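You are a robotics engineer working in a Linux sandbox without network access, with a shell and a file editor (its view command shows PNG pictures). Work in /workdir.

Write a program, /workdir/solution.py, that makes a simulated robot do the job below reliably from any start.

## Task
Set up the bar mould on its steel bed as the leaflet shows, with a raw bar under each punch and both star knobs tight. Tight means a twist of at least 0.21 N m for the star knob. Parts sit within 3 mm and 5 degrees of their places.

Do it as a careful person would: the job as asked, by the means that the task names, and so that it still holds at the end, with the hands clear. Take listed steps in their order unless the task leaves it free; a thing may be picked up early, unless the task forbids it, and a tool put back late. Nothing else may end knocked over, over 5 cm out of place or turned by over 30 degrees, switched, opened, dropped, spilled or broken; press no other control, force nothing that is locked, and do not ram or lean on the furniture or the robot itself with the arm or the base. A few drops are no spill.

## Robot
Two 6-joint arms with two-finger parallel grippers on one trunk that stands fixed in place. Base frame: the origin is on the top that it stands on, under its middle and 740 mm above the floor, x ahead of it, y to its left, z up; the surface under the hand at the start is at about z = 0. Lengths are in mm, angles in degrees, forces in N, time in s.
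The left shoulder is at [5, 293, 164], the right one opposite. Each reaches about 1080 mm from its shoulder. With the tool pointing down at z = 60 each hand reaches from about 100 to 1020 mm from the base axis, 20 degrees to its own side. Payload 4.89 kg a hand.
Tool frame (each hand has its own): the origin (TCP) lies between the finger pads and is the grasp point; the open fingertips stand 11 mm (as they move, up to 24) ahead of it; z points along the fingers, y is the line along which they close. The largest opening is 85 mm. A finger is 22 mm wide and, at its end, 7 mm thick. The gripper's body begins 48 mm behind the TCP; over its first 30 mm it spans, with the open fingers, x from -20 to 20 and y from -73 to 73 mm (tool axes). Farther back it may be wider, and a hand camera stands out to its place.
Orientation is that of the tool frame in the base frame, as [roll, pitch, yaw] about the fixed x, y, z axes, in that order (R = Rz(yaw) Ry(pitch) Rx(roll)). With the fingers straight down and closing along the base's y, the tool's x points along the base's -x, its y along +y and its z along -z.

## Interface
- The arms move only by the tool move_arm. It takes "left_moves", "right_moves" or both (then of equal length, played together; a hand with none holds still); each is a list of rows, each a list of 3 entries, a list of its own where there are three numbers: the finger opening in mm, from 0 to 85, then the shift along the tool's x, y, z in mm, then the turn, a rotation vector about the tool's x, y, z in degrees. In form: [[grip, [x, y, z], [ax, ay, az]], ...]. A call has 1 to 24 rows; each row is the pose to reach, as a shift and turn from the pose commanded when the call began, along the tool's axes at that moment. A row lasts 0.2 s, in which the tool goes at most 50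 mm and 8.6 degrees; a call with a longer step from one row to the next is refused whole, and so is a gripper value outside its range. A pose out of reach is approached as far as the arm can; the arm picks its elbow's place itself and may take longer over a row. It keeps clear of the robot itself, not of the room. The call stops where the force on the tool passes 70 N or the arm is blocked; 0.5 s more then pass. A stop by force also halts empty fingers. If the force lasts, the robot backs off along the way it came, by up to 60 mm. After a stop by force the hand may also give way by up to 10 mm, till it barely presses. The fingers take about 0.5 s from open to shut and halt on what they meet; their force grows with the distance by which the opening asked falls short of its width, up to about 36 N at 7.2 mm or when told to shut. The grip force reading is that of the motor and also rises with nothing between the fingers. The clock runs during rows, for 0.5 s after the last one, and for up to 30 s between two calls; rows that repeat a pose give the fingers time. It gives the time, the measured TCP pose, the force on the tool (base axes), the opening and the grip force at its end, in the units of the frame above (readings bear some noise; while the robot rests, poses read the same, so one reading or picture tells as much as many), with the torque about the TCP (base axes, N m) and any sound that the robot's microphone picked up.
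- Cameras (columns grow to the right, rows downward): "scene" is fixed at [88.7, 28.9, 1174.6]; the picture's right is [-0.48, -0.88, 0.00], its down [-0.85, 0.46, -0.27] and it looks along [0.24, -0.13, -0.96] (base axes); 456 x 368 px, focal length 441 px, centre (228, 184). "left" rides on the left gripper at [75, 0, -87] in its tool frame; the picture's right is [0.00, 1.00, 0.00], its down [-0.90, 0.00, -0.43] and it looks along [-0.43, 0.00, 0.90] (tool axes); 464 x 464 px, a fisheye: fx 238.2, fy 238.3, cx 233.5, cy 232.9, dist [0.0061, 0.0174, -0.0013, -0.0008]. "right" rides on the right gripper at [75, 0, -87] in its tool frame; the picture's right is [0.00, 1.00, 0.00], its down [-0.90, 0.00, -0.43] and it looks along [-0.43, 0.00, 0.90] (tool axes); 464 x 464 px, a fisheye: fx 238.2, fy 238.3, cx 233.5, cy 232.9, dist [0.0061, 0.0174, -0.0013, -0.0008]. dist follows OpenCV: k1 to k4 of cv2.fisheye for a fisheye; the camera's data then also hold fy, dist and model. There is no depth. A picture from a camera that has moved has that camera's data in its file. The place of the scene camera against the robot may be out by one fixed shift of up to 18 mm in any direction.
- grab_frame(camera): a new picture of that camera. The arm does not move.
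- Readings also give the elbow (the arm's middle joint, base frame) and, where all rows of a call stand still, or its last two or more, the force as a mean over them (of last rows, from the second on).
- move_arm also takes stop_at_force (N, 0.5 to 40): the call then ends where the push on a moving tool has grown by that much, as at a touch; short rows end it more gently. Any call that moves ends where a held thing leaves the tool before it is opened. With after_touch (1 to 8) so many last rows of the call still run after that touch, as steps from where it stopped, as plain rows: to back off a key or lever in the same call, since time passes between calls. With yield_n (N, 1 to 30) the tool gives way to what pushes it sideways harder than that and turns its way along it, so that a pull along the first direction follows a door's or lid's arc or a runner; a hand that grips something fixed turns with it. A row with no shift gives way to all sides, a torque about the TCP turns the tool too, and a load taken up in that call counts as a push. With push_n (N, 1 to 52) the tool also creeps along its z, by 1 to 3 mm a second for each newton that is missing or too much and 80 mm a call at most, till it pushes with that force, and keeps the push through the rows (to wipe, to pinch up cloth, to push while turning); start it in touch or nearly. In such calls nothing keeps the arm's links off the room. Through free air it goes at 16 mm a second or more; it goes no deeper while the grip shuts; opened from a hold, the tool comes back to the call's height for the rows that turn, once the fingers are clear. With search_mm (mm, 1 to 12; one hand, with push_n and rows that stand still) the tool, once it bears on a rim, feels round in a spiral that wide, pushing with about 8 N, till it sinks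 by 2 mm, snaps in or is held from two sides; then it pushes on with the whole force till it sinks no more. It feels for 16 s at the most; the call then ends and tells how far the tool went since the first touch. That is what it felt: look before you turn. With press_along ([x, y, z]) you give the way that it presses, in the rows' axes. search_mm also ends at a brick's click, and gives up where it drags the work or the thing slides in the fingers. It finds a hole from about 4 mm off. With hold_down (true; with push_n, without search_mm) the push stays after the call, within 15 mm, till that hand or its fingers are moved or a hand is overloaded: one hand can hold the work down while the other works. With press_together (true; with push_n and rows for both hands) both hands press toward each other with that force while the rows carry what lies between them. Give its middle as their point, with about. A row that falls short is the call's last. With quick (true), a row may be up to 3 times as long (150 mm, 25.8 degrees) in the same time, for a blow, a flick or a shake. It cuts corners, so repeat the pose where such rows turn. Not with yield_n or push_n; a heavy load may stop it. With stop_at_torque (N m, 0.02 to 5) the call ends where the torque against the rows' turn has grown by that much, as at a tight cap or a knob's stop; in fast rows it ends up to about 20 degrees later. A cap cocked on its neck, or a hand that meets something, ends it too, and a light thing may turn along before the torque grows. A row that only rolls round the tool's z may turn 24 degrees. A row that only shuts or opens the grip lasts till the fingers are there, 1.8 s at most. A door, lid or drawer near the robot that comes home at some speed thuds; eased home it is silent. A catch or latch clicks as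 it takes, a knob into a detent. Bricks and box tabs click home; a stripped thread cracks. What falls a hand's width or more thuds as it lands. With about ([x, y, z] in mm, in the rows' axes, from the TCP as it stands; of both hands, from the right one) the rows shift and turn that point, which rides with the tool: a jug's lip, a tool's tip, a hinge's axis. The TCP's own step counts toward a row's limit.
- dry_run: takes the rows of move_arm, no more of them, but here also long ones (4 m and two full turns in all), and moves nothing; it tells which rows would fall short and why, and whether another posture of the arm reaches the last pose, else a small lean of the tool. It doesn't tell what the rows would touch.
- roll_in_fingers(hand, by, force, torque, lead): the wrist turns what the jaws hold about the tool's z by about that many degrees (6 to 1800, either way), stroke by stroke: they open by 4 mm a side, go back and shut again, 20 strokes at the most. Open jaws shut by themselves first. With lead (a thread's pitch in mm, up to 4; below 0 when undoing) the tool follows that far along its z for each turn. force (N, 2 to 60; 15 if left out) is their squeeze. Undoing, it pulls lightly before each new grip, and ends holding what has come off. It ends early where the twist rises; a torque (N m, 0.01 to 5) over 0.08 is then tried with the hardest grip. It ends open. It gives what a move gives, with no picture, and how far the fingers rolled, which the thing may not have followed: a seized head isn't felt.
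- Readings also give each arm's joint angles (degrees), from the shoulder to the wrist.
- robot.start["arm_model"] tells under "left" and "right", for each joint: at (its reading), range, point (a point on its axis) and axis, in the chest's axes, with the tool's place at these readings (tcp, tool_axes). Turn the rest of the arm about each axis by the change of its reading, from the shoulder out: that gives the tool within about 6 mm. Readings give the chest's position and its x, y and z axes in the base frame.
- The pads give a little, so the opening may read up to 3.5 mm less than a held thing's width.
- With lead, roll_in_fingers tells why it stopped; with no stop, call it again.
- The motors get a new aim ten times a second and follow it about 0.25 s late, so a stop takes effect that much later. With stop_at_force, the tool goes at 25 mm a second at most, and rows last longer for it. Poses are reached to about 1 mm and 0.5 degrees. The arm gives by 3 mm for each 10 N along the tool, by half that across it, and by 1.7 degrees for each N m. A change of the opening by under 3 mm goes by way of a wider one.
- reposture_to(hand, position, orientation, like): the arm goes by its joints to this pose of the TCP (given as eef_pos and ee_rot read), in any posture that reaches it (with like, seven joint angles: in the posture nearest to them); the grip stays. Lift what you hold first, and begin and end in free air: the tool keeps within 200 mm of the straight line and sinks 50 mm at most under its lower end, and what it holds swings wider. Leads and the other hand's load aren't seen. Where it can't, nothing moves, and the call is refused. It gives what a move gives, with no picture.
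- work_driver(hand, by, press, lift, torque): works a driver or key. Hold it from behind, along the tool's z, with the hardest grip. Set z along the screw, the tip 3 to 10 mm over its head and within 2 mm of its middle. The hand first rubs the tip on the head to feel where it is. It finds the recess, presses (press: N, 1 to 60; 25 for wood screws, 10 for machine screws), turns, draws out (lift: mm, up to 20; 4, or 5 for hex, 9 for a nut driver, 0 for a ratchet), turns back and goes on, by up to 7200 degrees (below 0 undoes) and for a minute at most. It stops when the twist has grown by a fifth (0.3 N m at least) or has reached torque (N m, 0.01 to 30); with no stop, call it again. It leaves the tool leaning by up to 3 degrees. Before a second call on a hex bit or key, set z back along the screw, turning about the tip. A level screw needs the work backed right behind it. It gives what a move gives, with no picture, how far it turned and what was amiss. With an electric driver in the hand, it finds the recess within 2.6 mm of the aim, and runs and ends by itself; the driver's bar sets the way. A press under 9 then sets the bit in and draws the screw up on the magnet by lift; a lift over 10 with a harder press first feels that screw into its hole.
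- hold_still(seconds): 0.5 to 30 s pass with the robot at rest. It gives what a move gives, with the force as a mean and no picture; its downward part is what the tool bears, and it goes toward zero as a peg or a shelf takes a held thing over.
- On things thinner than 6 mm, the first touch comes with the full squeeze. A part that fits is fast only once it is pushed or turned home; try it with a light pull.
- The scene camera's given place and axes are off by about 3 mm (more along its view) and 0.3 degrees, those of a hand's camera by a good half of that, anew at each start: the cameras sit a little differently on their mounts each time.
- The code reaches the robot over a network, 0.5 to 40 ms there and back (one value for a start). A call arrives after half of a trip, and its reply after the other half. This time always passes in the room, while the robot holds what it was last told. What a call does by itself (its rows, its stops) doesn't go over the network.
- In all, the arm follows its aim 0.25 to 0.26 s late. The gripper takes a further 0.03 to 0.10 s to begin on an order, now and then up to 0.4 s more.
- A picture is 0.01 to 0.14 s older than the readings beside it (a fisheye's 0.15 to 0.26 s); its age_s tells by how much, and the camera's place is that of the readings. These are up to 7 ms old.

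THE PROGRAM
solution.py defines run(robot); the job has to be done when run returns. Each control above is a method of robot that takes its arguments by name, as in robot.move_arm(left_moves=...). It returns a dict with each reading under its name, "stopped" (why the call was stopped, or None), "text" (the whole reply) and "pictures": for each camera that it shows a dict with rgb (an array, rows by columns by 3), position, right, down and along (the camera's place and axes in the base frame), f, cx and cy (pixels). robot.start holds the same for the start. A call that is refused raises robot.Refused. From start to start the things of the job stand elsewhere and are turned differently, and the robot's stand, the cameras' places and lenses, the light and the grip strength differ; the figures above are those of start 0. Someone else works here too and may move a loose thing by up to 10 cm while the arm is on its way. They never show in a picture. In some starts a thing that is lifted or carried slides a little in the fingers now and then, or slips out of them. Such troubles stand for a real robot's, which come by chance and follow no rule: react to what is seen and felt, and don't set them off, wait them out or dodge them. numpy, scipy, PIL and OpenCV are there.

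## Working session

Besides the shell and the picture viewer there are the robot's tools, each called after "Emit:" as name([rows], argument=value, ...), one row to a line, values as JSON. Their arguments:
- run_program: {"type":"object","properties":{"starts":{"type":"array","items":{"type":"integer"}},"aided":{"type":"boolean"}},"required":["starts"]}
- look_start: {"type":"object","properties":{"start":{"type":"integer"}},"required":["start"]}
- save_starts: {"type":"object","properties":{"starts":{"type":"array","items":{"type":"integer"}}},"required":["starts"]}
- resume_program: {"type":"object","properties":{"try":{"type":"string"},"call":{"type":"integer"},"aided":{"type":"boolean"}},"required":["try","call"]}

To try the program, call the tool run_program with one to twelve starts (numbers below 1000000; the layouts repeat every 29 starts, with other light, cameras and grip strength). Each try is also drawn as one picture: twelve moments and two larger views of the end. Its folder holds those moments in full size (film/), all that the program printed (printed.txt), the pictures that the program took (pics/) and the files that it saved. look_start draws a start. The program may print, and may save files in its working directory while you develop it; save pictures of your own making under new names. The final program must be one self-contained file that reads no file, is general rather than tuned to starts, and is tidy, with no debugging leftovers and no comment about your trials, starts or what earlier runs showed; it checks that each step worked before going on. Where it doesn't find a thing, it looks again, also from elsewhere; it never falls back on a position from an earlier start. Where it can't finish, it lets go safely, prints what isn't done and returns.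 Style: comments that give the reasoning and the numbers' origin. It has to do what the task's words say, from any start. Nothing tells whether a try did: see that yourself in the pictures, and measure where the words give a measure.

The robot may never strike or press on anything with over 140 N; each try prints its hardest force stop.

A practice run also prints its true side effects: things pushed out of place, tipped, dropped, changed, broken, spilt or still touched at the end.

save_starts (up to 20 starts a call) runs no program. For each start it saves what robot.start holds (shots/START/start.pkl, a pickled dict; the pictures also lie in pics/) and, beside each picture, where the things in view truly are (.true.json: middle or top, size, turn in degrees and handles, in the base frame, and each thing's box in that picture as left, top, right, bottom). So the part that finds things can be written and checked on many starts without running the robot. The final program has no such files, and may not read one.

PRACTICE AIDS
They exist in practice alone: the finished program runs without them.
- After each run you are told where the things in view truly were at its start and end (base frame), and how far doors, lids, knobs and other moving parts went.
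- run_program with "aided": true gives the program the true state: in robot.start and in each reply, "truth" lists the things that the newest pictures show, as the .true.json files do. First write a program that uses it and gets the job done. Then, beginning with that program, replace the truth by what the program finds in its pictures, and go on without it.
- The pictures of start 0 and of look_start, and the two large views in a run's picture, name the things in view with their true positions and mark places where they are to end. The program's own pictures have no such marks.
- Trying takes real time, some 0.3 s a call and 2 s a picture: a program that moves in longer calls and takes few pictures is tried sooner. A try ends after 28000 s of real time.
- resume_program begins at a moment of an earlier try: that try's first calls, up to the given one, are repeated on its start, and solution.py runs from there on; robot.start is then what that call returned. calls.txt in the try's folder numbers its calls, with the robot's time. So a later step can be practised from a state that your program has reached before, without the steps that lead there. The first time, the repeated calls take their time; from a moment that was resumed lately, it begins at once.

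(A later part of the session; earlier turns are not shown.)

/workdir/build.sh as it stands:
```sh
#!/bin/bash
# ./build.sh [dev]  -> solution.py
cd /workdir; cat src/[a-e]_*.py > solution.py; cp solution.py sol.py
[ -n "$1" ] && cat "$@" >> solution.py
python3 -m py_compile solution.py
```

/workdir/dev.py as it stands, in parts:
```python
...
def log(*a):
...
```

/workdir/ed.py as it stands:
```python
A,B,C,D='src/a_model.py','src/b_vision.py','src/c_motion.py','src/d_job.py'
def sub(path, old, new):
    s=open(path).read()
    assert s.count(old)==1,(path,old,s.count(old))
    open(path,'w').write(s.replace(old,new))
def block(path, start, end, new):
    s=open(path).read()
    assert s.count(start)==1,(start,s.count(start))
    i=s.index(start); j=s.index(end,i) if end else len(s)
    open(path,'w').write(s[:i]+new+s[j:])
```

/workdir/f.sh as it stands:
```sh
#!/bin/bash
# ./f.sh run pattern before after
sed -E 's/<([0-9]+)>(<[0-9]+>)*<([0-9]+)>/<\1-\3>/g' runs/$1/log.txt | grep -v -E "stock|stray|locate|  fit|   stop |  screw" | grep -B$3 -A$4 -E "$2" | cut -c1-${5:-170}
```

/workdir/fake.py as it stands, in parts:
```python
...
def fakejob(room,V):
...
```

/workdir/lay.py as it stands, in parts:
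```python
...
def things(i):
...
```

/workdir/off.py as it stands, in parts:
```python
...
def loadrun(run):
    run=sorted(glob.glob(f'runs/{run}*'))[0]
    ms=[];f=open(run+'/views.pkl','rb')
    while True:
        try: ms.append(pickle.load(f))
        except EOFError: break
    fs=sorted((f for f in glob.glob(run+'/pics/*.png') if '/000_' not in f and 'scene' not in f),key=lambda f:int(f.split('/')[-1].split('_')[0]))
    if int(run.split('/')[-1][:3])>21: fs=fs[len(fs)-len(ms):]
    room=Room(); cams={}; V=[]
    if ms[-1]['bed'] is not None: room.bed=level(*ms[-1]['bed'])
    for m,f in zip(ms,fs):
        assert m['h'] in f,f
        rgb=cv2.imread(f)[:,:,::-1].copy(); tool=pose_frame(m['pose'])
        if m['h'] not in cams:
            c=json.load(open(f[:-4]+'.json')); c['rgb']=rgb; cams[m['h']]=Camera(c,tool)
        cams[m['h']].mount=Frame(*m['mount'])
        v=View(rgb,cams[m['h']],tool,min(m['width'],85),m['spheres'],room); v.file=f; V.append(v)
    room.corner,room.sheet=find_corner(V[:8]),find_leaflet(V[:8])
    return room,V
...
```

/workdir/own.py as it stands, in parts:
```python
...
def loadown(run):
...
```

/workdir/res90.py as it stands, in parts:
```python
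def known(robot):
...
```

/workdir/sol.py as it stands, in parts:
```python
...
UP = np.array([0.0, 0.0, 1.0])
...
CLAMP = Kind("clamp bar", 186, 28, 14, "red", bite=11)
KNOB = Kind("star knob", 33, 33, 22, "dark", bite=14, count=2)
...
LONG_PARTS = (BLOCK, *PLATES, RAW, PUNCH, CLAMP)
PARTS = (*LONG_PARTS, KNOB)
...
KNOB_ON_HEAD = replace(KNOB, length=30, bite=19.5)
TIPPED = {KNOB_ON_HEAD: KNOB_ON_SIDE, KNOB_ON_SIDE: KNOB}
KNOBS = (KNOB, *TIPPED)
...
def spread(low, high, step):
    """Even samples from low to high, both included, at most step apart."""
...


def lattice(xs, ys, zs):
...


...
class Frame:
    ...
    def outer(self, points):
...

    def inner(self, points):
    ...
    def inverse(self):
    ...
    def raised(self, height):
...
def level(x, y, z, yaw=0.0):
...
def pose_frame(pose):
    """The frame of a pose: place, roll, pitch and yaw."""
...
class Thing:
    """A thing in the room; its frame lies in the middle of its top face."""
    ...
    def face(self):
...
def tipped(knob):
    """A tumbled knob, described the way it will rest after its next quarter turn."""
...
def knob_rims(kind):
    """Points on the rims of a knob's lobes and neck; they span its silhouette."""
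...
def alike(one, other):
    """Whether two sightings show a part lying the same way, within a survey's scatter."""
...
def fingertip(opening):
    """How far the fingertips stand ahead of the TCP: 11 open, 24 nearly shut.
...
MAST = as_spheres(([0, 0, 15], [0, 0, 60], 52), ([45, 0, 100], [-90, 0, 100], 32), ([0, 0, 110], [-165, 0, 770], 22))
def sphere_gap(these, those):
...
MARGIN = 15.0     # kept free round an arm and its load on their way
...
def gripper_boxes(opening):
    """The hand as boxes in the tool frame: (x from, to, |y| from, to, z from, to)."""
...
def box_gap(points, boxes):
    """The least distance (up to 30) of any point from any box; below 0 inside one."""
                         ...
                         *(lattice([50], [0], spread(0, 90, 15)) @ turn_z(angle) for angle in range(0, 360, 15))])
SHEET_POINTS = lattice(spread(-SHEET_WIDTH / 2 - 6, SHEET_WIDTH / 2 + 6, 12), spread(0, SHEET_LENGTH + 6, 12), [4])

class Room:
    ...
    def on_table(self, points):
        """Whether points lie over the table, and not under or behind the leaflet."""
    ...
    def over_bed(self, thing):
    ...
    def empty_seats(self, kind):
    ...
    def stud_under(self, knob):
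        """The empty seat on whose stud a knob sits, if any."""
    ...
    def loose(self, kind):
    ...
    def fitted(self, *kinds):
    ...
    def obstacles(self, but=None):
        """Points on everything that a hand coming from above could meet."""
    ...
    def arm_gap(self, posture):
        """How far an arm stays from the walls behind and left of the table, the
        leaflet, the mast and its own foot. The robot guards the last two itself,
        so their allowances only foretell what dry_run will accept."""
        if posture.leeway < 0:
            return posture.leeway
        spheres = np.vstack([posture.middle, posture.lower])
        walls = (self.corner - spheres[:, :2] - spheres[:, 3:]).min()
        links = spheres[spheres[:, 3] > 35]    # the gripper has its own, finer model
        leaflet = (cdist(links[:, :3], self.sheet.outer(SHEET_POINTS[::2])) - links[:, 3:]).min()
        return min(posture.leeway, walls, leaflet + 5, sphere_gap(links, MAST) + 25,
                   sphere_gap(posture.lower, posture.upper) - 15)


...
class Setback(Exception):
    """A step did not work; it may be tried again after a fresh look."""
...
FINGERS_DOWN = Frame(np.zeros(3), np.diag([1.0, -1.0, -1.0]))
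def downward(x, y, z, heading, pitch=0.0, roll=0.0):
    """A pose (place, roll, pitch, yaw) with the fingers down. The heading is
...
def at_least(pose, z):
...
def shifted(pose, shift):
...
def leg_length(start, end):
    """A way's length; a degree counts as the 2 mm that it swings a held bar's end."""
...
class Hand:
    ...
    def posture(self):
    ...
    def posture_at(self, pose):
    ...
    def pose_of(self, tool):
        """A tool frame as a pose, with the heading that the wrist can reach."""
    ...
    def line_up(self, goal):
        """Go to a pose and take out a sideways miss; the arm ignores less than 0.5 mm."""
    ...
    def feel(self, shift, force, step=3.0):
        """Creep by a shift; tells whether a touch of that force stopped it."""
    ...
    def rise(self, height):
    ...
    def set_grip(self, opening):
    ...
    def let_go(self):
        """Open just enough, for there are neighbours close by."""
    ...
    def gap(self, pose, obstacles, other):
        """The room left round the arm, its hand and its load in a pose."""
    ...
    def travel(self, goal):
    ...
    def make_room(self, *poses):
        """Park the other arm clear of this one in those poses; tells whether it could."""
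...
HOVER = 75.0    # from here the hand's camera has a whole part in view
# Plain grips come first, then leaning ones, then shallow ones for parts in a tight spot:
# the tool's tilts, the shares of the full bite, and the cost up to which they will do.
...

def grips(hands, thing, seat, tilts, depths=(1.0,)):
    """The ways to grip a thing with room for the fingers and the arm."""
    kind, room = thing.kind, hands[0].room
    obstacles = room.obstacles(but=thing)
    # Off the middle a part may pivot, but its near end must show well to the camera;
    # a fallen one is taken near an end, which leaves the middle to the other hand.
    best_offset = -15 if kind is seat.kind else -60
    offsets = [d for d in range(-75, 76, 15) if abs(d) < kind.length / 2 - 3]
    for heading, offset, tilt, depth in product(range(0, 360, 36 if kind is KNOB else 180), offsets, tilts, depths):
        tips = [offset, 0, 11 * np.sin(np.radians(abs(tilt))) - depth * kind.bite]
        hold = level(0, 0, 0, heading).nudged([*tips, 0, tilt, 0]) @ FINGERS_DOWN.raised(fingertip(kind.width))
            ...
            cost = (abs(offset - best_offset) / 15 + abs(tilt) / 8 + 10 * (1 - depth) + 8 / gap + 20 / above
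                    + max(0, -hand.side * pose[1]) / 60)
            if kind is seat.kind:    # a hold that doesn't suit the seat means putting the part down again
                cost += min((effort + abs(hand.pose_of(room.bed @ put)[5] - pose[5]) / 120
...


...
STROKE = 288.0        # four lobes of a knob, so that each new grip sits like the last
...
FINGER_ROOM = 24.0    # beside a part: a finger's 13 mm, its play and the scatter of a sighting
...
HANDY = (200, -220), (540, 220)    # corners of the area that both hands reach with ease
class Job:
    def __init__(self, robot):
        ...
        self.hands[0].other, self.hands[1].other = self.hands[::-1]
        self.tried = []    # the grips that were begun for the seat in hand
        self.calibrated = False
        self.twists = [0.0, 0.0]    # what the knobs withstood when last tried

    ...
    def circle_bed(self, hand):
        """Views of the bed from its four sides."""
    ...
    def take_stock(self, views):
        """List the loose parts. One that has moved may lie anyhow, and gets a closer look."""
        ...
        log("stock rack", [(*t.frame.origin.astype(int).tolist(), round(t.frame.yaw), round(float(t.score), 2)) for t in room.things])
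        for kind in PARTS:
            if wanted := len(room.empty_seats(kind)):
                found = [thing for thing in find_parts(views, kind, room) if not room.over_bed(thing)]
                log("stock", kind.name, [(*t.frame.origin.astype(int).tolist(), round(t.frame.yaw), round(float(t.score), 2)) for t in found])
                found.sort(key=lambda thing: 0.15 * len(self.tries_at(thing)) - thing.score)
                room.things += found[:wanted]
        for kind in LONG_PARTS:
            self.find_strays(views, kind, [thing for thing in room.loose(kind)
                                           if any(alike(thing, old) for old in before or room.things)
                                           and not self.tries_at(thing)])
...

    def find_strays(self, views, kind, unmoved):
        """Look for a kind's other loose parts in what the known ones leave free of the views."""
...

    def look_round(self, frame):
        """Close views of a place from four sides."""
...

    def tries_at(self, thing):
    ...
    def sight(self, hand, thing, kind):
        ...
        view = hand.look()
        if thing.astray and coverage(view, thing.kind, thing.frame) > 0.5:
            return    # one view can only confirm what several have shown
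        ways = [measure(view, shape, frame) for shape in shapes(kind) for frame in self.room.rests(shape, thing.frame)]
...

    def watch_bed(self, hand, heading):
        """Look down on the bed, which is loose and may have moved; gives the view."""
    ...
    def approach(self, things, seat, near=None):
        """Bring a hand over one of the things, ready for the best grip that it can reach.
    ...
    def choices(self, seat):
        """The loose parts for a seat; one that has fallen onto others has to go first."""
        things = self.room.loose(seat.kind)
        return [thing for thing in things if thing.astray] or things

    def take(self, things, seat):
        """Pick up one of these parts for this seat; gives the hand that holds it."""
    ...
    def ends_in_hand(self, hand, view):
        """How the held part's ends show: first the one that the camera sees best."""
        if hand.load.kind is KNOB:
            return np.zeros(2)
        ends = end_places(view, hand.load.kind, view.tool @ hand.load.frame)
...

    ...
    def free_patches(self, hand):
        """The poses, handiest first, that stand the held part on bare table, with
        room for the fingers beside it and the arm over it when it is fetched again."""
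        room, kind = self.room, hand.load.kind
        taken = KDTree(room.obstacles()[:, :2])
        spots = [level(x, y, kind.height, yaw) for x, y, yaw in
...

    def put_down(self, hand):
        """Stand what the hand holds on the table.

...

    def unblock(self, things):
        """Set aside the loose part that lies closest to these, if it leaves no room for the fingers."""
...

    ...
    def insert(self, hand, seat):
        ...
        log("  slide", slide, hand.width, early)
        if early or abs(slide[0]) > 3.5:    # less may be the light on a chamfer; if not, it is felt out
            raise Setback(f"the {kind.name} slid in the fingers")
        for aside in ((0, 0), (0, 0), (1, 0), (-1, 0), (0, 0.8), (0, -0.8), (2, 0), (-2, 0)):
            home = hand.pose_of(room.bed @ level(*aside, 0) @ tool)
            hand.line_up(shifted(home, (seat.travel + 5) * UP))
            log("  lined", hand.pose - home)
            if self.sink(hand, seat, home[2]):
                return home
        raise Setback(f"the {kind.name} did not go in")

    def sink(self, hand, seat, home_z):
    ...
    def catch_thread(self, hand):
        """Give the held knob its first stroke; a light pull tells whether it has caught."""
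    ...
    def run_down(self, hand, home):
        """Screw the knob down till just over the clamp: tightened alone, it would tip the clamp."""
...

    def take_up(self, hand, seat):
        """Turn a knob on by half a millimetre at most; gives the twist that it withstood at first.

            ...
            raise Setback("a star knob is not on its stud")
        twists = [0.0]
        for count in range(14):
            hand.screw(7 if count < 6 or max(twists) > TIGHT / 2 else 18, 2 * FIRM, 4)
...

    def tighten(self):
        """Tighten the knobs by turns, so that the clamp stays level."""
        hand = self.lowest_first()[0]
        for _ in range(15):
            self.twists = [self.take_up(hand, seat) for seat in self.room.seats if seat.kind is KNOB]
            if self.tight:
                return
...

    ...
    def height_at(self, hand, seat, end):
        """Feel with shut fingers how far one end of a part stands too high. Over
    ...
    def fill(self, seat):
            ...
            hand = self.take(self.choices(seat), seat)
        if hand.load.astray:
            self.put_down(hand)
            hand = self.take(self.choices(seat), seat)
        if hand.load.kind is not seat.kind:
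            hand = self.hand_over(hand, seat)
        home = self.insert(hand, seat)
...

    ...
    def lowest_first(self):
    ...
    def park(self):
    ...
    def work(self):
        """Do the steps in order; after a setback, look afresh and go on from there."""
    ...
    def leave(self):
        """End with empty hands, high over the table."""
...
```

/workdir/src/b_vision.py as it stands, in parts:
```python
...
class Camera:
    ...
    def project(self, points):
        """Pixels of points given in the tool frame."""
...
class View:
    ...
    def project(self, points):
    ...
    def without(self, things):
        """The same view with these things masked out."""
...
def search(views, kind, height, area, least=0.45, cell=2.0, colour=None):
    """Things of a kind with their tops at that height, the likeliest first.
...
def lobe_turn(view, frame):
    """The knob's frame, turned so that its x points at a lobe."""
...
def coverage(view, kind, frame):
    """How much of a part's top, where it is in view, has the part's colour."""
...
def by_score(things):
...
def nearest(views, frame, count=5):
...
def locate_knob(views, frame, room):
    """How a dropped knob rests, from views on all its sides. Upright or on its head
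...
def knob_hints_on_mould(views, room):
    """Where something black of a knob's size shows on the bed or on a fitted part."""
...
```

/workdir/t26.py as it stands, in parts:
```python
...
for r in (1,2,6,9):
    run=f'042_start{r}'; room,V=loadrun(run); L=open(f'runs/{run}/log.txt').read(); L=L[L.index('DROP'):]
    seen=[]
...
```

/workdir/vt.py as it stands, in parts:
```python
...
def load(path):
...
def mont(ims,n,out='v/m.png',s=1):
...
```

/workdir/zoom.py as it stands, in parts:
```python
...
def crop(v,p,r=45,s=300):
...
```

```bash
cd /workdir && cat > /tmp/e5.py <<'EOF'
from ed import *
# ---- a leaning hand's wrist comes low
sub(C,'''SHEET_POINTS = lattice(''','''ROOF_POINTS = lattice(spread(-100, 100, 40), spread(-80, 80, 40), [80])    # level with the fitted knobs' tops
SHEET_POINTS = lattice(''')
sub(C,'''        """How far an arm stays from the walls behind and left of the table, the
        leaflet, the mast and its own foot. The robot guards the last two itself,
        so their allowances only foretell what dry_run will accept."""''','''        """How far an arm stays from the walls behind and left of the table, the mould,
        the leaflet, the mast and its own foot. The robot guards the last two itself,
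        so their allowances only foretell what dry_run will accept."""''')
sub(C,'''        return min(posture.leeway, walls, leaflet + 5, sphere_gap(links, MAST) + 25,
''','''        mould = cdist([posture.cuff, posture.bend], self.bed.outer(ROOF_POINTS)).min() - 60    # of a leaning hand
        return min(posture.leeway, walls, mould, leaflet + 5, sphere_gap(links, MAST) + 25,
''')
# ---- grips
sub(D,'''def grips(hands, thing, seat, tilts, depths=(1.0,)):
    """The ways to grip a thing with room for the fingers and the arm."""
''','''def grips(hands, thing, seat, tilts=(), depths=(1.0,)):
    """The ways to grip a thing with room for the fingers and the arm."""
''')
sub(D,'''    for heading, offset, tilt, depth in product(range(0, 360, 36 if kind is KNOB else 180), offsets, tilts, depths):
''','''    ways = list(product(range(0, 360, 36 if kind is KNOB else 180), offsets, tilts, depths))
    if kind in TIPPED:    # the fingers' corners stay 3 mm over the table, before and after the quarter turn
        ways += [(0, 11 - kind.length / 2, TIPPING, 1), (180, kind.length / 2 - 11, -TIPPING, 1)]
    for heading, offset, tilt, depth in ways:
''')
sub(D,'''                    + max(0, -hand.side * pose[1]) / 60)
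''','''                    + max(0, -hand.side * pose[1]) / 60 + 40 * (kind in TIPPED and abs(tilt) < TIPPING))
''')
sub(D,'''# Plain grips come first,''','''TIPPING = 45.0  # a hand that grips leaning this far, and lets go leaning the other way, gives a quarter turn
# Plain grips come first,''')
# ---- stock
block(D,'''        for kind in LONG_PARTS:
            self.find_strays(''','''    def find_strays(self''','''        for kind in PARTS:
            unmoved = [thing for thing in room.loose(kind)
                       if any(alike(thing, old) for old in before or room.things) and not self.tries_at(thing)]
            if kind in LONG_PARTS:
                self.find_strays(views, kind, unmoved)
            elif room.fitted(CLAMP):    # from above, knobs score about 0.75 and shadows 0.4
                self.find_stray_knobs(views, [knob for knob in unmoved if knob.score > 0.55])

''')
sub(D,'''    def look_round(self, frame):''','''    def find_stray_knobs(self, views, unmoved):
        """Look for the other loose knobs: on the mould, then wherever something dark shows on the table."""
        room = self.room
        room.things = [thing for thing in room.things if thing.kind not in KNOBS] + unmoved

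        def sightings():
            close = [view.without(room.fitted(KNOB) + unmoved) for view in self.circle_bed(self.hands[0])]
            self.park()
            yield from by_score(locate_knob(close, hint.frame, room) for hint in knob_hints_on_mould(close, room))[:1]
            for hint in search(views, KNOB, KNOB.height, room.area, least=0.2):
                if not room.over_bed(hint) and all(dist(hint.frame.origin, knob.frame.origin) > 25
                                                   for knob in room.loose(KNOB)):
                    yield locate_knob(nearest(views + self.look_round(hint.frame), hint.frame), hint.frame, room)

        knobs = (knob for knob in sightings() if knob.score > 0.35)    # close up, knobs score 0.5 and shadows 0.25
        while len(room.loose(KNOB)) < len(room.empty_seats(KNOB)) and (knob := next(knobs, None)):
            log("  FOUND", knob.kind.length, knob.frame.origin.round(), round(knob.frame.yaw), knob.score, knob.astray)
            if seat := room.stud_under(knob):
                seat.filled, seat.guided = True, False
            else:
                room.things.append(knob)

    def look_round(self, frame):''')
sub(D,'''        if thing.astray and coverage(view, thing.kind, thing.frame) > 0.5:
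''','''        if (thing.astray or thing.kind in TIPPED) and coverage(view, thing.kind, thing.frame) > 0.5:
''')
sub(D,'''        if hand.load.kind is KNOB:
            return np.zeros(2)''','''        if hand.load.kind in KNOBS:
            return np.zeros(2)''')
# ---- patches
block(D,'''        room, kind = self.room, hand.load.kind
        taken = KDTree(''','''    def put_down(''','''        room, kind, obstacles = self.room, hand.load.kind, self.room.obstacles()
        taken = KDTree(obstacles[:, :2])
        spots = [Thing(kind, level(x, y, kind.height, yaw)) for x, y, yaw in
                 product(range(150, 661, 25), range(-500, 501, 25), range(0, 360, 45))]
        poses = {spot: hand.pose_of(spot.frame @ hand.load.frame.inverse()) for spot in spots
                 if room.on_table(spot.face).all() and taken.query(spot.face[:, :2])[0].min() > FINGER_ROOM}

        def bother(spot):
            pose = poses[spot]
            return leg_length(hand.aim, pose) + 3 * dist(pose[:2], np.clip(pose[:2], *HANDY))

        for spot in sorted(poses, key=bother):
            pose = poses[spot]
            if (all(room.arm_gap(hand.posture_at(p)) > 2 * MARGIN for p in (pose, downward(*pose[:2], 30, 180)))
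                    and box_gap(pose_frame(pose).inner(obstacles), gripper_boxes(kind.width + 6)) > 3
                    and (kind not in TIPPED or any(grips(self.hands, spot, room.seats[-1])))):
                yield pose

''')
sub(D,'''    def unblock(self, things):''','''    def tip_over(self, hand):
        """Put a tumbled knob down; from a leaning grip, a quarter turn nearer to upright."""
        if hand.load.frame.axes[2, 2] > -np.cos(np.radians(TIPPING - 1)):
            hand.load = tipped(hand.load)
        self.put_down(hand)
        self.park()
        frame = self.room.things.pop().frame    # it may have rolled
        self.room.things.append(locate_knob(self.look_round(frame), frame, self.room))

    def unblock(self, things):''')
# ---- insert
sub(D,'''        if early or abs(slide[0]) > 3.5:    # less may be the light on a chamfer; if not, it is felt out
            raise Setback(f"the {kind.name} slid in the fingers")
''','''        # A slide down is felt. One of under 3.5 mm along may be the light on a chamfer; if not, it is felt out.
        if early or abs(slide[0]) > 3.5 or hand.feel(-13 * UP, 7, step=5):
            raise Setback(f"the {kind.name} slid in the fingers")
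''')
sub(D,'''            hand.line_up(shifted(home, (seat.travel + 5) * UP))
''','''            hand.line_up(at_least(home, hand.aim[2]))
''')
sub(D,'''                return home
        raise Setback(f"the {kind.name} did not go in")''','''                return home
            hand.rise(max(home[2] + seat.travel + 5 - hand.aim[2], 6))
        raise Setback(f"the {kind.name} did not go in")''')
# ---- knob on its stud
block(D,'''    def take_up(self, hand, seat):''','''        twists = [0.0]
''','''    def grip_on_stud(self, hand, seat, height, stroke):
        """Grip a knob that sits that far over its seat, with room in the wrist for that stroke."""
        knob = lobe_turn(self.watch_bed(hand, hand.aim[5]), self.room.bed @ seat.frame.raised(height))
        poses = [hand.pose_of(knob @ level(0, 0, fingertip(KNOB.width) - KNOB.bite, yaw) @ FINGERS_DOWN)
                 for yaw in range(0, 360, 36)]
        pose = min(poses, key=lambda pose: abs(hand.posture_at(pose).twist - stroke / 2))
        hand.set_grip(KNOB.width + 12)
        hand.travel(shifted(pose, 30 * UP))
        if hand.feel(-30 * UP, 7, step=5):
            raise Setback("the fingers met something beside the star knob")
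        hand.line_up(pose)
        hand.set_grip(0.0)
        if abs(hand.width - KNOB.width) > 4:
            seat.filled = seat.checked = False
            raise Setback("a star knob is not on its stud")

    def screw_home(self, hand, seat):
        """Screw down a knob that the fingers lost on its stud."""
        height = self.height_at(hand, seat, 0)
        self.grip_on_stud(hand, seat, height, STROKE)
        home = shifted(hand.aim, -height * UP)
        if height > 3 and not self.catch_thread(hand):
            seat.filled = False
            hand.load = Thing(KNOB, FINGERS_DOWN.raised(fingertip(KNOB.width) - KNOB.bite).inverse())
            raise Setback("the star knob's thread did not catch")
        self.run_down(hand, home)
        hand.rise(30)
        seat.guided = True

    def take_up(self, hand, seat):
        """Turn a knob on by half a millimetre at most; gives the twist that it withstood at first.

        The twist is read at rest between small steps: after a stop by torque the
        wrist springs back, which could undo the knob."""
        self.grip_on_stud(hand, seat, 0, STROKE / 2)
''')
sub(D,'''        hand = self.lowest_first()[0]
        seat.filled = seat.checked = (seat''','''        hand = self.lowest_first()[0]
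        if seat.kind is KNOB and not seat.guided:
            self.screw_home(hand, seat)
        seat.filled = seat.checked = (seat''')
sub(D,'''        if hand.load.astray:
            self.put_down(hand)
            hand = self.take(self.choices(seat), seat)
        if hand.load.kind is not seat.kind:
''','''        for _ in range(4):    # out of a tight spot, two quarter turns, and one to spare
            if hand.load.kind in TIPPED:
                self.tip_over(hand)
            elif hand.load.astray:
                self.put_down(hand)
            else:
                break
            hand = self.take(self.room.things[-1:], seat)
        else:
            raise Setback(f"the {seat.kind.name} did not come to stand")
        if hand.load.kind is not seat.kind:
''')
sub(D,'''        return [thing for thing in things if thing.astray] or things''','''        return [thing for thing in things if thing.astray] or things''')
EOF
PYTHONPATH=. python3 /tmp/e5.py && ./build.sh && cat > t28.py <<'EOF'
from own import *
sol.log=lambda *a:None
room,V=loadown('045_start90'); job=fakejob(room,V); job.find_strays=lambda *a:None; job.take_stock(V[5:13])
for s in room.seats[:17]: s.filled=True
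room.things=room.things[:1]
for kind in TIPPED:
  for x,y in ((226,184),(200,-200),(400,-300),(150,0),(520,80),(600,350)):
    print(kind.length,x,y,[ ''.join(sorted(g.hand.name[0] for g in grips(job.hands,Thing(kind,level(x,y,kind.height,yaw)),room.seats[-1]))) for yaw in range(0,360,45)])
t=Thing(KNOB_ON_HEAD,level(226.5,184,22,74)); room.things.append(t)
g,_=job.approach([t],room.seats[-1]); print(g.hand.name,g.pose()); h=g.hand; room.things.remove(t)
h.load=tipped(Thing(t.kind,g.hold.inverse())); t0=time.process_time(); print([p.round().tolist() for p in islice(job.free_patches(h),3)],time.process_time()-t0)
EOF
OMP_NUM_THREADS=1 timeout 550 python3 t28.py | tr -s ' '
cat > x3.py <<'EOF'
def run(robot):
    job=known(robot)
    for h in job.hands: h.grip=0.0 if h.width<35 else h.width
    job.work(); job.leave(); print(job.twists,[s.checked for s in job.room.seats[16:]])
EOF
./build.sh dev.py res90.py x3.py
```

```text
30 226 184 ['llrr', 'llrr', 'rr', 'rr', 'rr', 'll', 'll', 'lrr']
30 200 -200 ['llrr', 'lr', 'llrr', 'rr', 'll', 'll', 'll', 'll']
30 400 -300 ['r', 'llrr', 'r', 'rr', '', 'll', 'rr', 'rr']
30 150 0 ['llrr', 'llr', 'rr', '', '', '', 'll', 'lrr']
30 520 80 ['', '', '', 'llrr', 'll', 'l', '', '']
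30 600 350 ['', '', '', '', 'lrr', 'l', '', '']
22 226 184 ['llrr', 'lr', 'rr', 'rr', 'rr', 'll', 'll', 'lr']
22 200 -200 ['llrr', 'lr', 'llrr', 'rr', 'll', 'll', 'll', 'llrr']
22 400 -300 ['r', 'llrr', 'r', 'rr', '', 'll', 'rr', 'rr']
22 150 0 ['llrr', 'llr', 'rr', '', '', '', 'll', 'lrr']
22 520 80 ['', '', '', 'llrr', 'll', '', '', '']
22 600 350 ['', '', '', '', 'lrr', 'l', '', '']
right [229.97 196.09 26.85 180. -45. 254. ]
[[200.0, 59.0, 28.0, 180.0, 45.0, 270.0], [200.0, 84.0, 28.0, 180.0, 45.0, 270.0], [211.0, 189.0, 28.0, 180.0, 45.0, 315.0]] 1.2232376039999995
```

```bash
cd /workdir && PYTHONPATH=. python3 - <<'EOF'
from ed import *
sub(D,'''            hand = self.take(self.room.things[-1:], seat)
''','''            self.tried = []
            hand = self.take(self.room.things[-1:], seat)
''')
EOF
./build.sh dev.py res90.py x3.py
```

```text
(no output)
```

Emit:
resume_program(try="045_start90", call=680)

```text
start 90: the program ran to its end; ended at 1420 s after 347 calls; force stops 0; side effects: none; picture: runs/048_start90/film.png
truly, at the start (base frame, mm): steel mould bed middle [384.0, -61.0, 41.0], turned -91.0 degrees; slotted end block middle [116.0, 124.0, 15.0], turned 163.0 degrees; slotted end block middle [302.0, 139.0, 15.0], turned 175.0 degrees; brass divider middle [365.0, 264.0, 23.0], turned -96.0 degrees; brass divider middle [402.0, 260.0, 23.0], turned -96.0 degrees; brass divider middle [440.0, 256.0, 23.0], turned -96.0 degrees; thick side wall middle [478.0, 252.0, 23.0], turned -96.0 degrees; thick side wall middle [516.0, 248.0, 23.0], turned -96.0 degrees; raw paste bar middle [208.0, -314.0, 6.0], turned -85.0 degrees; wooden punch middle [302.0, -426.0, 16.0], turned -91.0 degrees; raw paste bar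 middle [78.0, -279.0, 6.0], turned -76.0 degrees; wooden punch middle [422.0, -343.0, 16.0], turned -113.0 degrees; raw paste bar middle [162.0, -327.0, 6.0], turned 95.0 degrees; wooden punch middle [504.0, -312.0, 16.0], turned -89.0 degrees; raw paste bar middle [259.0, -262.0, 6.0], turned -89.0 degrees; wooden punch middle [588.0, -320.0, 16.0], turned -61.0 degrees
truly, at the end (base frame, mm): steel mould bed middle [383.0, -61.0, 41.0], turned -91.0 degrees; slotted end block middle [381.0, -156.0, 29.0], turned -92.0 degrees; slotted end block middle [386.0, 34.0, 29.0], turned 88.0 degrees; brass divider middle [406.0, -62.0, 29.0], turned -91.0 degrees; brass divider middle [383.0, -61.0, 29.0], turned -91.0 degrees; brass divider middle [361.0, -60.0, 29.0], turned -91.0 degrees; thick side wall middle [430.0, -62.0, 29.0], turned -91.0 degrees; thick side wall middle [336.0, -59.0, 29.0], turned -91.0 degrees; wooden punch middle [395.0, -61.0, 42.0], turned -91.0 degrees; wooden punch middle [417.0, -62.0, 42.0], turned -91.0 degrees; wooden punch middle [372.0, -61.0, 42.0], turned -91.0 degrees; wooden punch middle [349.0, -61.0, 42.0], turned -91.0 degrees; red clamp bar middle [383.0, -62.0, 65.0], turned -91.0 degrees; star knob middle [308.0, -59.0, 82.0], turned -33.0 degrees; star knob middle [458.0, -63.0, 83.0], turned -34.0 degrees
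Setback: the star knob slipped out of the fingers
[np.float64(0.49), np.float64(0.39)] [True, np.True_]
```

```bash
cd /workdir && ./f.sh 048_start90 "SEAT|grip|closed|put down|SETB|FOUND|knob \[|HARD|dry|pull|insert" 0 0 200 | grep -v '^--' | tr -s ' ' | head -50
```

```text
<8-11> knob [363.71 45.15 59.25] 43.98 [(30, 363.8, 45.2, 66.0, -12, 0.23), (22, 363.0, 43.0, 74.0, -25, 0.21), (33, 367.3, 40.2, 66.0, 21, 0.2)]
 knob [304.65 -48.34 31.7 ] 94.01 [(30, 314.7, -40.6, 116.0, -139, 0.1), (22, 310.6, -47.7, 124.0, -7, 0.06), (33, 303.6, -37.5, 116.0, 38, 0.04)]
 knob [ 453.32 -140.27 20. ] 14.00 [(22, 447.0, -132.3, 44.0, -32, 0.25), (33, 450.5, -134.5, 36.0, -137, 0.21), (30, 451.7, -137.4, 36.0, -106, 0.2)]
 knob [447.16 28.4 45.22] 43.97 [(22, 450.5, 16.1, 74.0, 148, 0.24), (30, 453.1, 22.0, 66.0, -175, 0.23), (33, 442.3, 21.4, 66.0, -10, 0.18)]
<12-14> knob [210.81 167.18 22.72] 0.00 [(33, 210.6, 167.3, 22.0, 131, 0.67), (22, 208.6, 169.5, 30.0, -51, 0.49), (30, 209.1, 164.8, 22.0, 20, 0.38)]
 FOUND 33 [211. 167. 22.] 131 0.67 False
SEAT star knob 1005.20 1338 11
<15> sight star knob [208.44 166.83 22. ] 94.21 [ 1. nan nan nan] 0.97 0.79
 grip right [ 0. 0. 13.64] [208.44 166.83 35.64 180. 0. 346.21] 45 1017.50
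 closed 32.90 29.6 [-0.24 0.07 0.16 0.2 -0.1 -0.01]
SETBACK the star knob slipped out of the fingers
<25-28> knob [360.13 30.03 51.1 ] 43.98 [(22, 357.0, 36.9, 74.0, -4, 0.22), (33, 368.2, 39.8, 66.0, 96, 0.2), (30, 365.5, 38.2, 66.0, 34, 0.19)]
 knob [ 453.22 -140.99 20. ] 14.00 [(22, 448.9, -136.3, 44.0, -76, 0.22), (30, 451.2, -137.5, 36.0, -121, 0.21), (33, 450.3, -134.8, 36.0, -136, 0.2)]
 knob [316.27 -41.66 30.9 ] 94.00 [(22, 330.7, -49.6, 124.0, 75, 0.22), (30, 320.2, -42.0, 116.0, 59, 0.1), (33, 316.9, -40.1, 116.0, 107, 0.09)]
 knob [447.77 28.91 43.93] 43.97 [(30, 443.8, 26.9, 66.0, 41, 0.23), (22, 450.7, 27.7, 74.0, 147, 0.22), (33, 441.6, 23.6, 66.0, 72, 0.19)]
<29-31> knob [211.43 165.71 21.65] 0.00 [(33, 211.4, 165.7, 22.0, 118, 0.67), (22, 214.0, 167.9, 30.0, -134, 0.48), (30, 211.1, 167.0, 22.0, -129, 0.4)]
 FOUND 33 [211. 166. 22.] 118 0.67 False
SEAT star knob 1112.20 1473 24
<32> sight star knob [209.77 164.85 22. ] 81.57 [ 1. nan nan nan] 0.98 0.80
 grip right [ 0. 0. 13.64] [209.77 164.85 35.64 180. 0. 369.57] 45 1125.10
 closed 33.00 29.6 [ 0.13 -0.25 0.06 0.1 -0.1 0.03]
 insert 6.51 True
 pull [ 3. 4.4 -7.1]
SEAT tighten 1213.70 1690 27
```

```bash
cd /workdir && cat > kd.py <<'EOF'

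_ins=Job.insert
def _i(self,hand,seat):
    self.drops=getattr(self,'drops',{k:list(v) for k,v in DROPS.items()}); i=self.room.seats.index(seat)
    if self.drops.get(i) and hand.readings['clock']<3200:
        how=self.drops[i].pop(0); rng=np.random.default_rng(int(hand.readings['clock']*10))
        if how=='m':
            self.watch_bed(hand,hand.aim[5]); p=rng.uniform([-105,-80,0],[105,80,0]); g=hand.aim.copy(); g[:2]=self.room.bed.outer(p)[:2]
            hand.travel(g)
        elif how=='t':
            g=downward(rng.uniform(220,260),rng.uniform(-220,-120),rng.uniform(80,130),180,rng.choice([-1,1])*0,rng.uniform(55,70)*hand.side)
            hand.make_room(g); hand.travel(at_least(g,200)); hand.travel(g)
        elif how in 'sS':
            def ct(h):
                del self.catch_thread
                if how=='S': self.catch_thread(h)
                h.let_go(); log('  DROP',how); raise Setback('forced drop')
            self.catch_thread=ct
            return _ins(self,hand,seat)
        hand.let_go(); log('  DROP',how,g[:3]); raise Setback('forced drop')
    return _ins(self,hand,seat)
Job.insert=_i
EOF
echo "DROPS={17:'ttts'}" > kd2.py; ./build.sh dev.py res90.py x3.py kd.py kd2.py
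cat > kl.sh <<'EOF'
#!/bin/bash
# knob story of a run
for R in /workdir/runs/$1*; do echo -n "${R##*/}: "
sed -n '/SEAT star/,$p' $R/log.txt | sed -E 's/<[0-9]+>//g' | grep -E "SEAT|  grip|closed|put down|SETB|FOUND|HARD|pull|DROP|probe|SLIP|no way" | sed -E 's/ +/ /g; s/SEAT (star )?([a-zA-Z]).* ([0-9]+)\..*/|\2\3/; s/ grip (.)[a-z]+ \[[^]]*\] \[ ?([-0-9]+)[^ ]* ([-0-9]+)[^ ]* ([-0-9]+)[^ ]* [^ ]+ ([-0-9]+).*/ g\1(\2,\3,\4,p\5)/; s/ closed ([0-9.]+)0 .*/w\1/; s/ put down \[ ?([-0-9]+)[^ ]* ([-0-9]+)[^]]*\] \[ ?[^ ]+ [^ ]+ ([^ ]+) .*/ put(\1,\2,\3)/; s/pull \[.* ([-0-9.]+) ?\]/p\1/; s/SETBACK forced drop//; s/SETBACK (the )?/ !/; s/ DROP (.).*/ DROP\1/; s/FOUND 33/F-up/; s/FOUND 22/F-side/; s/FOUND 30/F-head/; s/ False//; s/SLIP.*/SLIP/' | cut -c1-110 | tr -d '\n'; echo; done
EOF
chmod +x kl.sh
```

```text
(no output)
```

Emit:
resume_program(try="045_start90", call=680)

```text
start 90: the program ran to its end; ended at 1972 s after 687 calls; force stops 0; side effects: none; picture: runs/049_start90/film.png
truly, at the start (base frame, mm): steel mould bed middle [384.0, -61.0, 41.0], turned -91.0 degrees; slotted end block middle [116.0, 124.0, 15.0], turned 163.0 degrees; slotted end block middle [302.0, 139.0, 15.0], turned 175.0 degrees; brass divider middle [365.0, 264.0, 23.0], turned -96.0 degrees; brass divider middle [402.0, 260.0, 23.0], turned -96.0 degrees; brass divider middle [440.0, 256.0, 23.0], turned -96.0 degrees; thick side wall middle [478.0, 252.0, 23.0], turned -96.0 degrees; thick side wall middle [516.0, 248.0, 23.0], turned -96.0 degrees; raw paste bar middle [208.0, -314.0, 6.0], turned -85.0 degrees; wooden punch middle [302.0, -426.0, 16.0], turned -91.0 degrees; raw paste bar middle [78.0, -279.0, 6.0], turned -76.0 degrees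; wooden punch middle [422.0, -343.0, 16.0], turned -113.0 degrees; raw paste bar middle [162.0, -327.0, 6.0], turned 95.0 degrees; wooden punch middle [504.0, -312.0, 16.0], turned -89.0 degrees; raw paste bar middle [259.0, -262.0, 6.0], turned -89.0 degrees; wooden punch middle [588.0, -320.0, 16.0], turned -61.0 degrees
truly, at the end (base frame, mm): steel mould bed middle [383.0, -61.0, 41.0], turned -91.0 degrees; slotted end block middle [381.0, -156.0, 29.0], turned -92.0 degrees; slotted end block middle [386.0, 34.0, 29.0], turned 88.0 degrees; brass divider middle [406.0, -62.0, 29.0], turned -91.0 degrees; brass divider middle [383.0, -61.0, 29.0], turned -91.0 degrees; brass divider middle [361.0, -60.0, 29.0], turned -91.0 degrees; thick side wall middle [431.0, -62.0, 29.0], turned -91.0 degrees; thick side wall middle [336.0, -59.0, 29.0], turned -91.0 degrees; wooden punch middle [395.0, -61.0, 42.0], turned -91.0 degrees; wooden punch middle [417.0, -62.0, 42.0], turned -91.0 degrees; wooden punch middle [372.0, -61.0, 42.0], turned -91.0 degrees; wooden punch middle [349.0, -61.0, 42.0], turned -91.0 degrees; red clamp bar middle [383.0, -62.0, 65.0], turned -91.0 degrees; star knob middle [308.0, -59.0, 82.0], turned -5.0 degrees; star knob middle [458.0, -63.0, 83.0], turned 176.0 degrees
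Setback: there is no free way for the right arm
Setback: there is no free way for the right arm
Setback: the fingers missed the star knob
Setback: there is no free way for the right arm
Setback: forced drop
[np.float64(0.5), np.float64(0.31)] [True, np.True_]
```

```bash
cd /workdir && ./kl.sh 049
```

```text
049_start90: |k1003 gr(208,166,35,p-0)w32.8 no way [ 231.22 -131.12 200.07 123.42 -0.02 179.99] [ 231.2 -131.18 116.99 123.39 0. 180. ] [np.float64(10.08 !there is no free way for the right arm put(224,-125,-0.6)|k1084 gr(222,-127,35,p-0)w32.8 no way [ 222.33 -127.69 110.6 179.96 -0. 368.87] [ 242.91 -139.1 200. 118.52 0. 180. ] [np.float64(30.0), np. !there is no free way for the right arm put(224,-125,-0.6) F-up [ 227. -125. 22.] -8 0.63|k1248 gr(224,-124,35,p0)w0.3 !fingers missed the star knob F-up [263. -82. 22.] -81 0.58|k1399 gr(263,-81,35,p-0)w32.8 no way [263.22 -81.24 110.64 179.98 -0.04 206.8 ] [ 229.78 -193. 200. 113.68 0. 180. ] [np.float64(5.99826111 !there is no free way for the right arm put(249,-75,-0.2) F-up [250. -76. 22.] 90 0.61|k1560 gr(248,-77,35,p-0)w32.6 DROPs F-up [459. -63. 101.] -88 0.55|k1709 probe 6.88 p-9.3|t1801
```

```bash
cd /workdir && python3 - <<'EOF'
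s=open('kd.py').read()
a=s.index("            g=downward(rng"); b=s.index("        elif how in 'sS'")
s=s[:a]+'''            while 1:
                g=downward(rng.uniform(180,450),rng.uniform(-330,-180),rng.uniform(60,120),rng.uniform(90,270),rng.choice([-1,1])*rng.uniform(45,60))
                if hand.gap(g,self.room.obstacles(),hand.other.posture_at(hand.other.parks[0]))>25 and dist(g[:2],self.room.bed.origin[:2])>180: break
            hand.make_room(g); hand.travel(g)
'''+s[b:]
open('kd.py','w').write(s)
EOF
echo "DROPS={17:'ttttS'}" > kd2.py; ./build.sh dev.py res90.py x3.py kd.py kd2.py
```

```text
(no output)
```

Emit:
resume_program(try="045_start90", call=680)

```text
start 90: the program ran to its end; ended at 2957 s after 1335 calls; force stops 0; side effects: none; picture: runs/050_start90/film.png
truly, at the start (base frame, mm): steel mould bed middle [384.0, -61.0, 41.0], turned -91.0 degrees; slotted end block middle [116.0, 124.0, 15.0], turned 163.0 degrees; slotted end block middle [302.0, 139.0, 15.0], turned 175.0 degrees; brass divider middle [365.0, 264.0, 23.0], turned -96.0 degrees; brass divider middle [402.0, 260.0, 23.0], turned -96.0 degrees; brass divider middle [440.0, 256.0, 23.0], turned -96.0 degrees; thick side wall middle [478.0, 252.0, 23.0], turned -96.0 degrees; thick side wall middle [516.0, 248.0, 23.0], turned -96.0 degrees; raw paste bar middle [208.0, -314.0, 6.0], turned -85.0 degrees; wooden punch middle [302.0, -426.0, 16.0], turned -91.0 degrees; raw paste bar middle [78.0, -279.0, 6.0], turned -76.0 degrees; wooden punch middle [422.0, -343.0, 16.0], turned -113.0 degrees; raw paste bar middle [162.0, -327.0, 6.0], turned 95.0 degrees; wooden punch middle [504.0, -312.0, 16.0], turned -89.0 degrees; raw paste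 bar middle [259.0, -262.0, 6.0], turned -89.0 degrees; wooden punch middle [588.0, -320.0, 16.0], turned -61.0 degrees
truly, at the end (base frame, mm): steel mould bed middle [383.0, -61.0, 41.0], turned -91.0 degrees; slotted end block middle [381.0, -156.0, 29.0], turned -92.0 degrees; slotted end block middle [386.0, 34.0, 29.0], turned 88.0 degrees; brass divider middle [406.0, -62.0, 29.0], turned -91.0 degrees; brass divider middle [383.0, -61.0, 29.0], turned -91.0 degrees; brass divider middle [361.0, -60.0, 29.0], turned -91.0 degrees; thick side wall middle [431.0, -62.0, 29.0], turned -91.0 degrees; thick side wall middle [336.0, -59.0, 29.0], turned -91.0 degrees; wooden punch middle [395.0, -61.0, 42.0], turned -91.0 degrees; wooden punch middle [417.0, -62.0, 42.0], turned -91.0 degrees; wooden punch middle [372.0, -61.0, 42.0], turned -91.0 degrees; wooden punch middle [349.0, -61.0, 42.0], turned -91.0 degrees; red clamp bar middle [383.0, -62.0, 65.0], turned -91.0 degrees; star knob middle [308.0, -59.0, 83.0], turned -83.0 degrees; star knob middle [201.0, -202.0, 14.0], turned 148.0 degrees
Setback: forced drop
Setback: forced drop
Setback: the fingers missed the star knob
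Setback: forced drop
Setback: the star knob did not come to stand
Setback: the star knob did not come to stand
Setback: forced drop
Setback: the star knob did not come to stand
[0.0, 0.0] [True, False]
```

```bash
cd /workdir && ./kl.sh 050
```

```text
050_start90: |k1003 gr(208,166,35,p-0)w32.7 DROPt F-up [ 279. -277. 22.] 11 0.64|k1117 gr(276,-276,35,p0)w32.6 DROPt F-head [ 506. -287. 22.] 49 0.64|k1278 gr(505,-287,25,p0)w0.2 !fingers missed the star knob F-head [ 542. -244. 22.] -23 0.61|k1428 gr(541,-244,25,p0)w32.9 put(474,-224,0.) gr(484,-233,26,p45)w32.4 put(475,-234,1.49) gr(476,-266,27,p45)w33.0 put(266,-216,-0.17) gr(272,-225,35,p0)w33.0 DROPt F-head [ 292. -197. 22.] 66 0.54|k1752 gr(291,-196,25,p0)w32.9 put(275,-224,-0.5) gl(262,-226,26,p45)w32.6 put(212,-212,0.1) gr(205,-220,28,p-15)w32.9 put(204,-195,-0.4) gr(200,-199,26,p0)w32.7 put(224,-200,-1.) gr(225,-199,26,p0)w32.9 !star knob did not come to stand put(225,-199,0.) F-side [ 226. -201. 30.] -136 0.43|k2126 gr(225,-200,26,p0)w32.5 put(224,-200,-0.4) gr(225,-200,26,p0)w32.7 put(224,-200,-0.3) gr(224,-199,26,p0)w33.2 put(224,-200,-0.2) gr(225,-200,26,p0)w32.9 put(225,-199,-0.4) gr(225,-199,26,p0)w32.7 !star knob did not come to stand put(225,-200,-0.4) F-side [ 226. -200. 30.] -91 0.48|k2475 gl(225,-216,27,p45)w32.8 put(208,-216,-0.35) gl(201,-223,35,p0)w32.5 DROPt F-side [ 185. -321. 30.] 11 0.42|k2718 gr(200,-317,27,p-45)w32.0 put(215,-190,4.99) gr(211,-186,27,p45)w34.0 put(212,-200,1.58) gr(213,-198,27,p-45)w34.3 put(216,-191,1.68) gr(213,-189,27,p45)w34.2 put(212,-200,1.98) gr(219,-202,27,p-45)w34.3 !star knob did not come to stand put(216,-200,-0.7)
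```

```bash
cd /workdir && sed -n '/SEAT star knob 1752/,$p' runs/050_start90/log.txt | grep -E "knob \[.*\] 0.00 |dry" | sed -E 's/<([0-9]+)>(<[0-9]+>)*<([0-9]+)>/<\1-\3>/g; s/knob \[[^]]*\] 0.00//' | tr -s ' ' | cut -c1-330 | head -40; cat > t29.py <<'EOF'
from zoom import *
import re,sys
run=sys.argv[1]; room,V=loadrun(run); L=open(f'runs/{run}/log.txt').read(); L=L[L.index(sys.argv[2]):]
ims=[]; K={k.length:k for k in KNOBS}
ms=list(re.finditer(r'<(\d+)>  knob \[[^]]*\] 0.00 \[\((\d+), ([-\d.]+), ([-\d.]+), ([-\d.]+), ([-\d]+), ([\d.]+)',L))
for m in [ms[i] for i in eval(sys.argv[3])]:
    f=level(*[float(m[i]) for i in (3,4,5,6)])
    for n in (int(m[1])-2,int(m[1])):
        c=crop(V[n],f.origin-[0,0,12],30,200); u0=V[n].project(f.origin-[0,0,12])
        q=(V[n].project(f.outer(knob_rims(K[int(m[2])])))-u0)*200/60+99.5
        cv2.polylines(c,[cv2.convexHull(q.round().astype(np.int32))],True,(0,255,0),1); ims.append(c)
vt.mont(ims,6)
EOF
OMP_NUM_THREADS=1 timeout 300 python3 t29.py 050_start90 "SEAT star knob 1752" "[1,2,4,-6,-5,-4,-3,-2,-1]"
```

```text
<130-133> [(30, 275.3, -224.1, 22.0, -170, 0.62), (33, 275.4, -224.2, 22.0, 9, 0.27), (22, 273.8, -223.2, 30.0, -115, 0.26)]
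<136-139> [(22, 201.7, -225.2, 30.0, -134, 0.44), (30, 197.4, -225.4, 22.0, -151, 0.28), (33, 197.6, -228.6, 22.0, 151, 0.27)]
<142-145> [(22, 200.1, -199.1, 30.0, -135, 0.44), (33, 196.1, -202.8, 22.0, -139, 0.28), (30, 196.0, -198.9, 22.0, -7, 0.26)]
<148-151> [(22, 225.9, -199.5, 30.0, -135, 0.44), (30, 221.7, -200.0, 22.0, -7, 0.27), (33, 222.3, -203.0, 22.0, 8, 0.25)]
<175-178> [(22, 225.5, -200.5, 30.0, -136, 0.43), (33, 222.4, -203.7, 22.0, -94, 0.3), (30, 221.1, -205.5, 22.0, -65, 0.27)]
<181-184> [(22, 225.2, -200.3, 30.0, -135, 0.44), (30, 220.9, -200.5, 22.0, 66, 0.28), (33, 221.4, -203.7, 22.0, 8, 0.27)]
<187-190> [(22, 224.3, -199.6, 30.0, -135, 0.42), (30, 220.8, -200.7, 22.0, 66, 0.28), (33, 221.8, -203.9, 22.0, 77, 0.25)]
<193-196> [(22, 225.4, -200.3, 30.0, -135, 0.44), (33, 221.6, -204.0, 22.0, 8, 0.29), (30, 221.1, -201.1, 22.0, -7, 0.27)]
<199-202> [(22, 225.6, -199.5, 30.0, -135, 0.44), (33, 221.7, -203.2, 22.0, 8, 0.28), (30, 221.7, -199.6, 22.0, 137, 0.28)]
<226-229> [(22, 225.7, -200.1, 30.0, -91, 0.48), (30, 223.1, -201.9, 22.0, -120, 0.29), (33, 225.4, -204.1, 22.0, 91, 0.27)]
<232-235> [(33, 201.4, -224.2, 22.0, -132, 0.63), (22, 204.6, -223.2, 30.0, -169, 0.46), (30, 200.8, -224.6, 22.0, 5, 0.33)]
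<260-262> [(22, 184.7, -320.7, 30.0, 11, 0.42), (33, 187.6, -320.1, 22.0, 168, 0.35), (30, 185.6, -322.4, 22.0, -84, 0.35)]
<265-268> [(22, 227.1, -192.5, 30.0, 159, 0.4), (33, 223.1, -191.1, 22.0, -4, 0.35), (30, 224.5, -194.5, 22.0, 88, 0.32)]
<271-274> [(22, 197.3, -198.8, 30.0, 1, 0.39), (30, 199.3, -201.2, 22.0, -150, 0.38), (33, 200.8, -199.3, 22.0, 99, 0.35)]
<277-280> [(22, 226.9, -199.7, 30.0, 142, 0.38), (30, 223.4, -200.8, 22.0, -80, 0.37), (33, 223.6, -197.7, 22.0, 26, 0.34)]
<283-286> [(22, 203.0, -200.8, 30.0, -4, 0.38), (30, 204.7, -203.7, 22.0, -79, 0.38), (33, 206.6, -201.5, 22.0, -39, 0.34)]Traceback (most recent call last):
  File "/workdir/t29.py", line 9, in <module>
    c=crop(V[n],f.origin-[0,0,12],30,200); u0=V[n].project(f.origin-[0,0,12])
  File "/workdir/zoom.py", line 6, in crop
    c=(255*(c/255.)**0.7).astype(np.uint8); cv2.putText(c,str(v.n),(5,20),0,0.6,(0,255,255),2); return c
                                                              ^^^
AttributeError: 'View' object has no attribute 'n'
```

View /workdir/v/m.png

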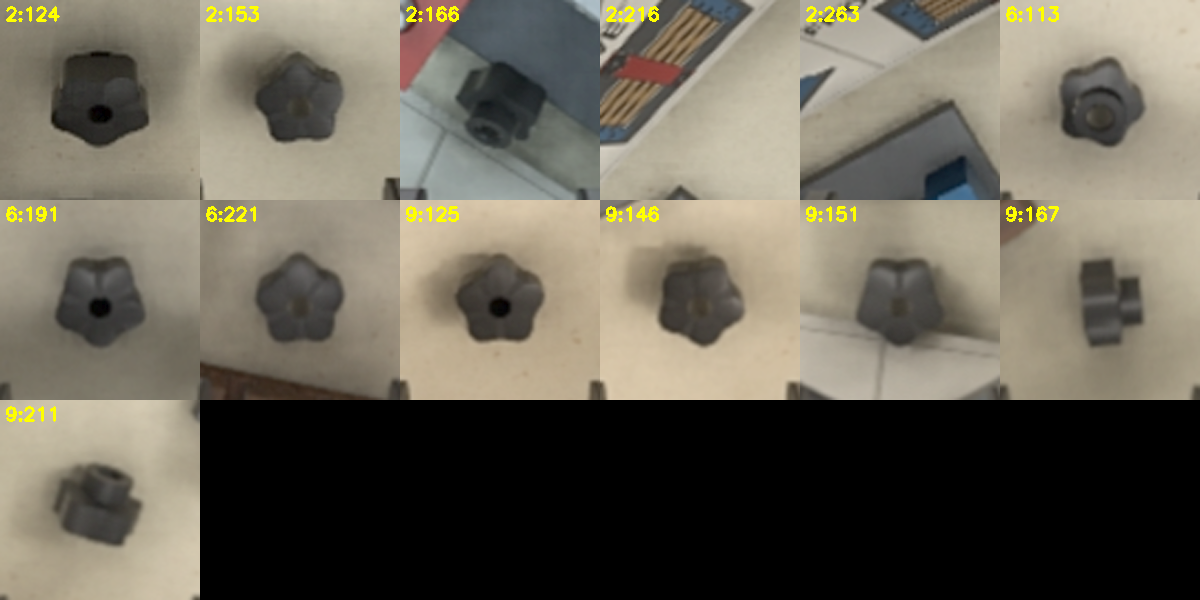

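```bash
cd /workdir && sed -i "s/v.file=f; V.append(v)/v.file=f; v.n=len(V); V.append(v)/" off.py && OMP_NUM_THREADS=1 timeout 300 python3 t29.py 050_start90 "SEAT star knob 1752" "[1,2,4,-6,-5,-4,-3,-2,-1]"
```

```text
(no output)
```

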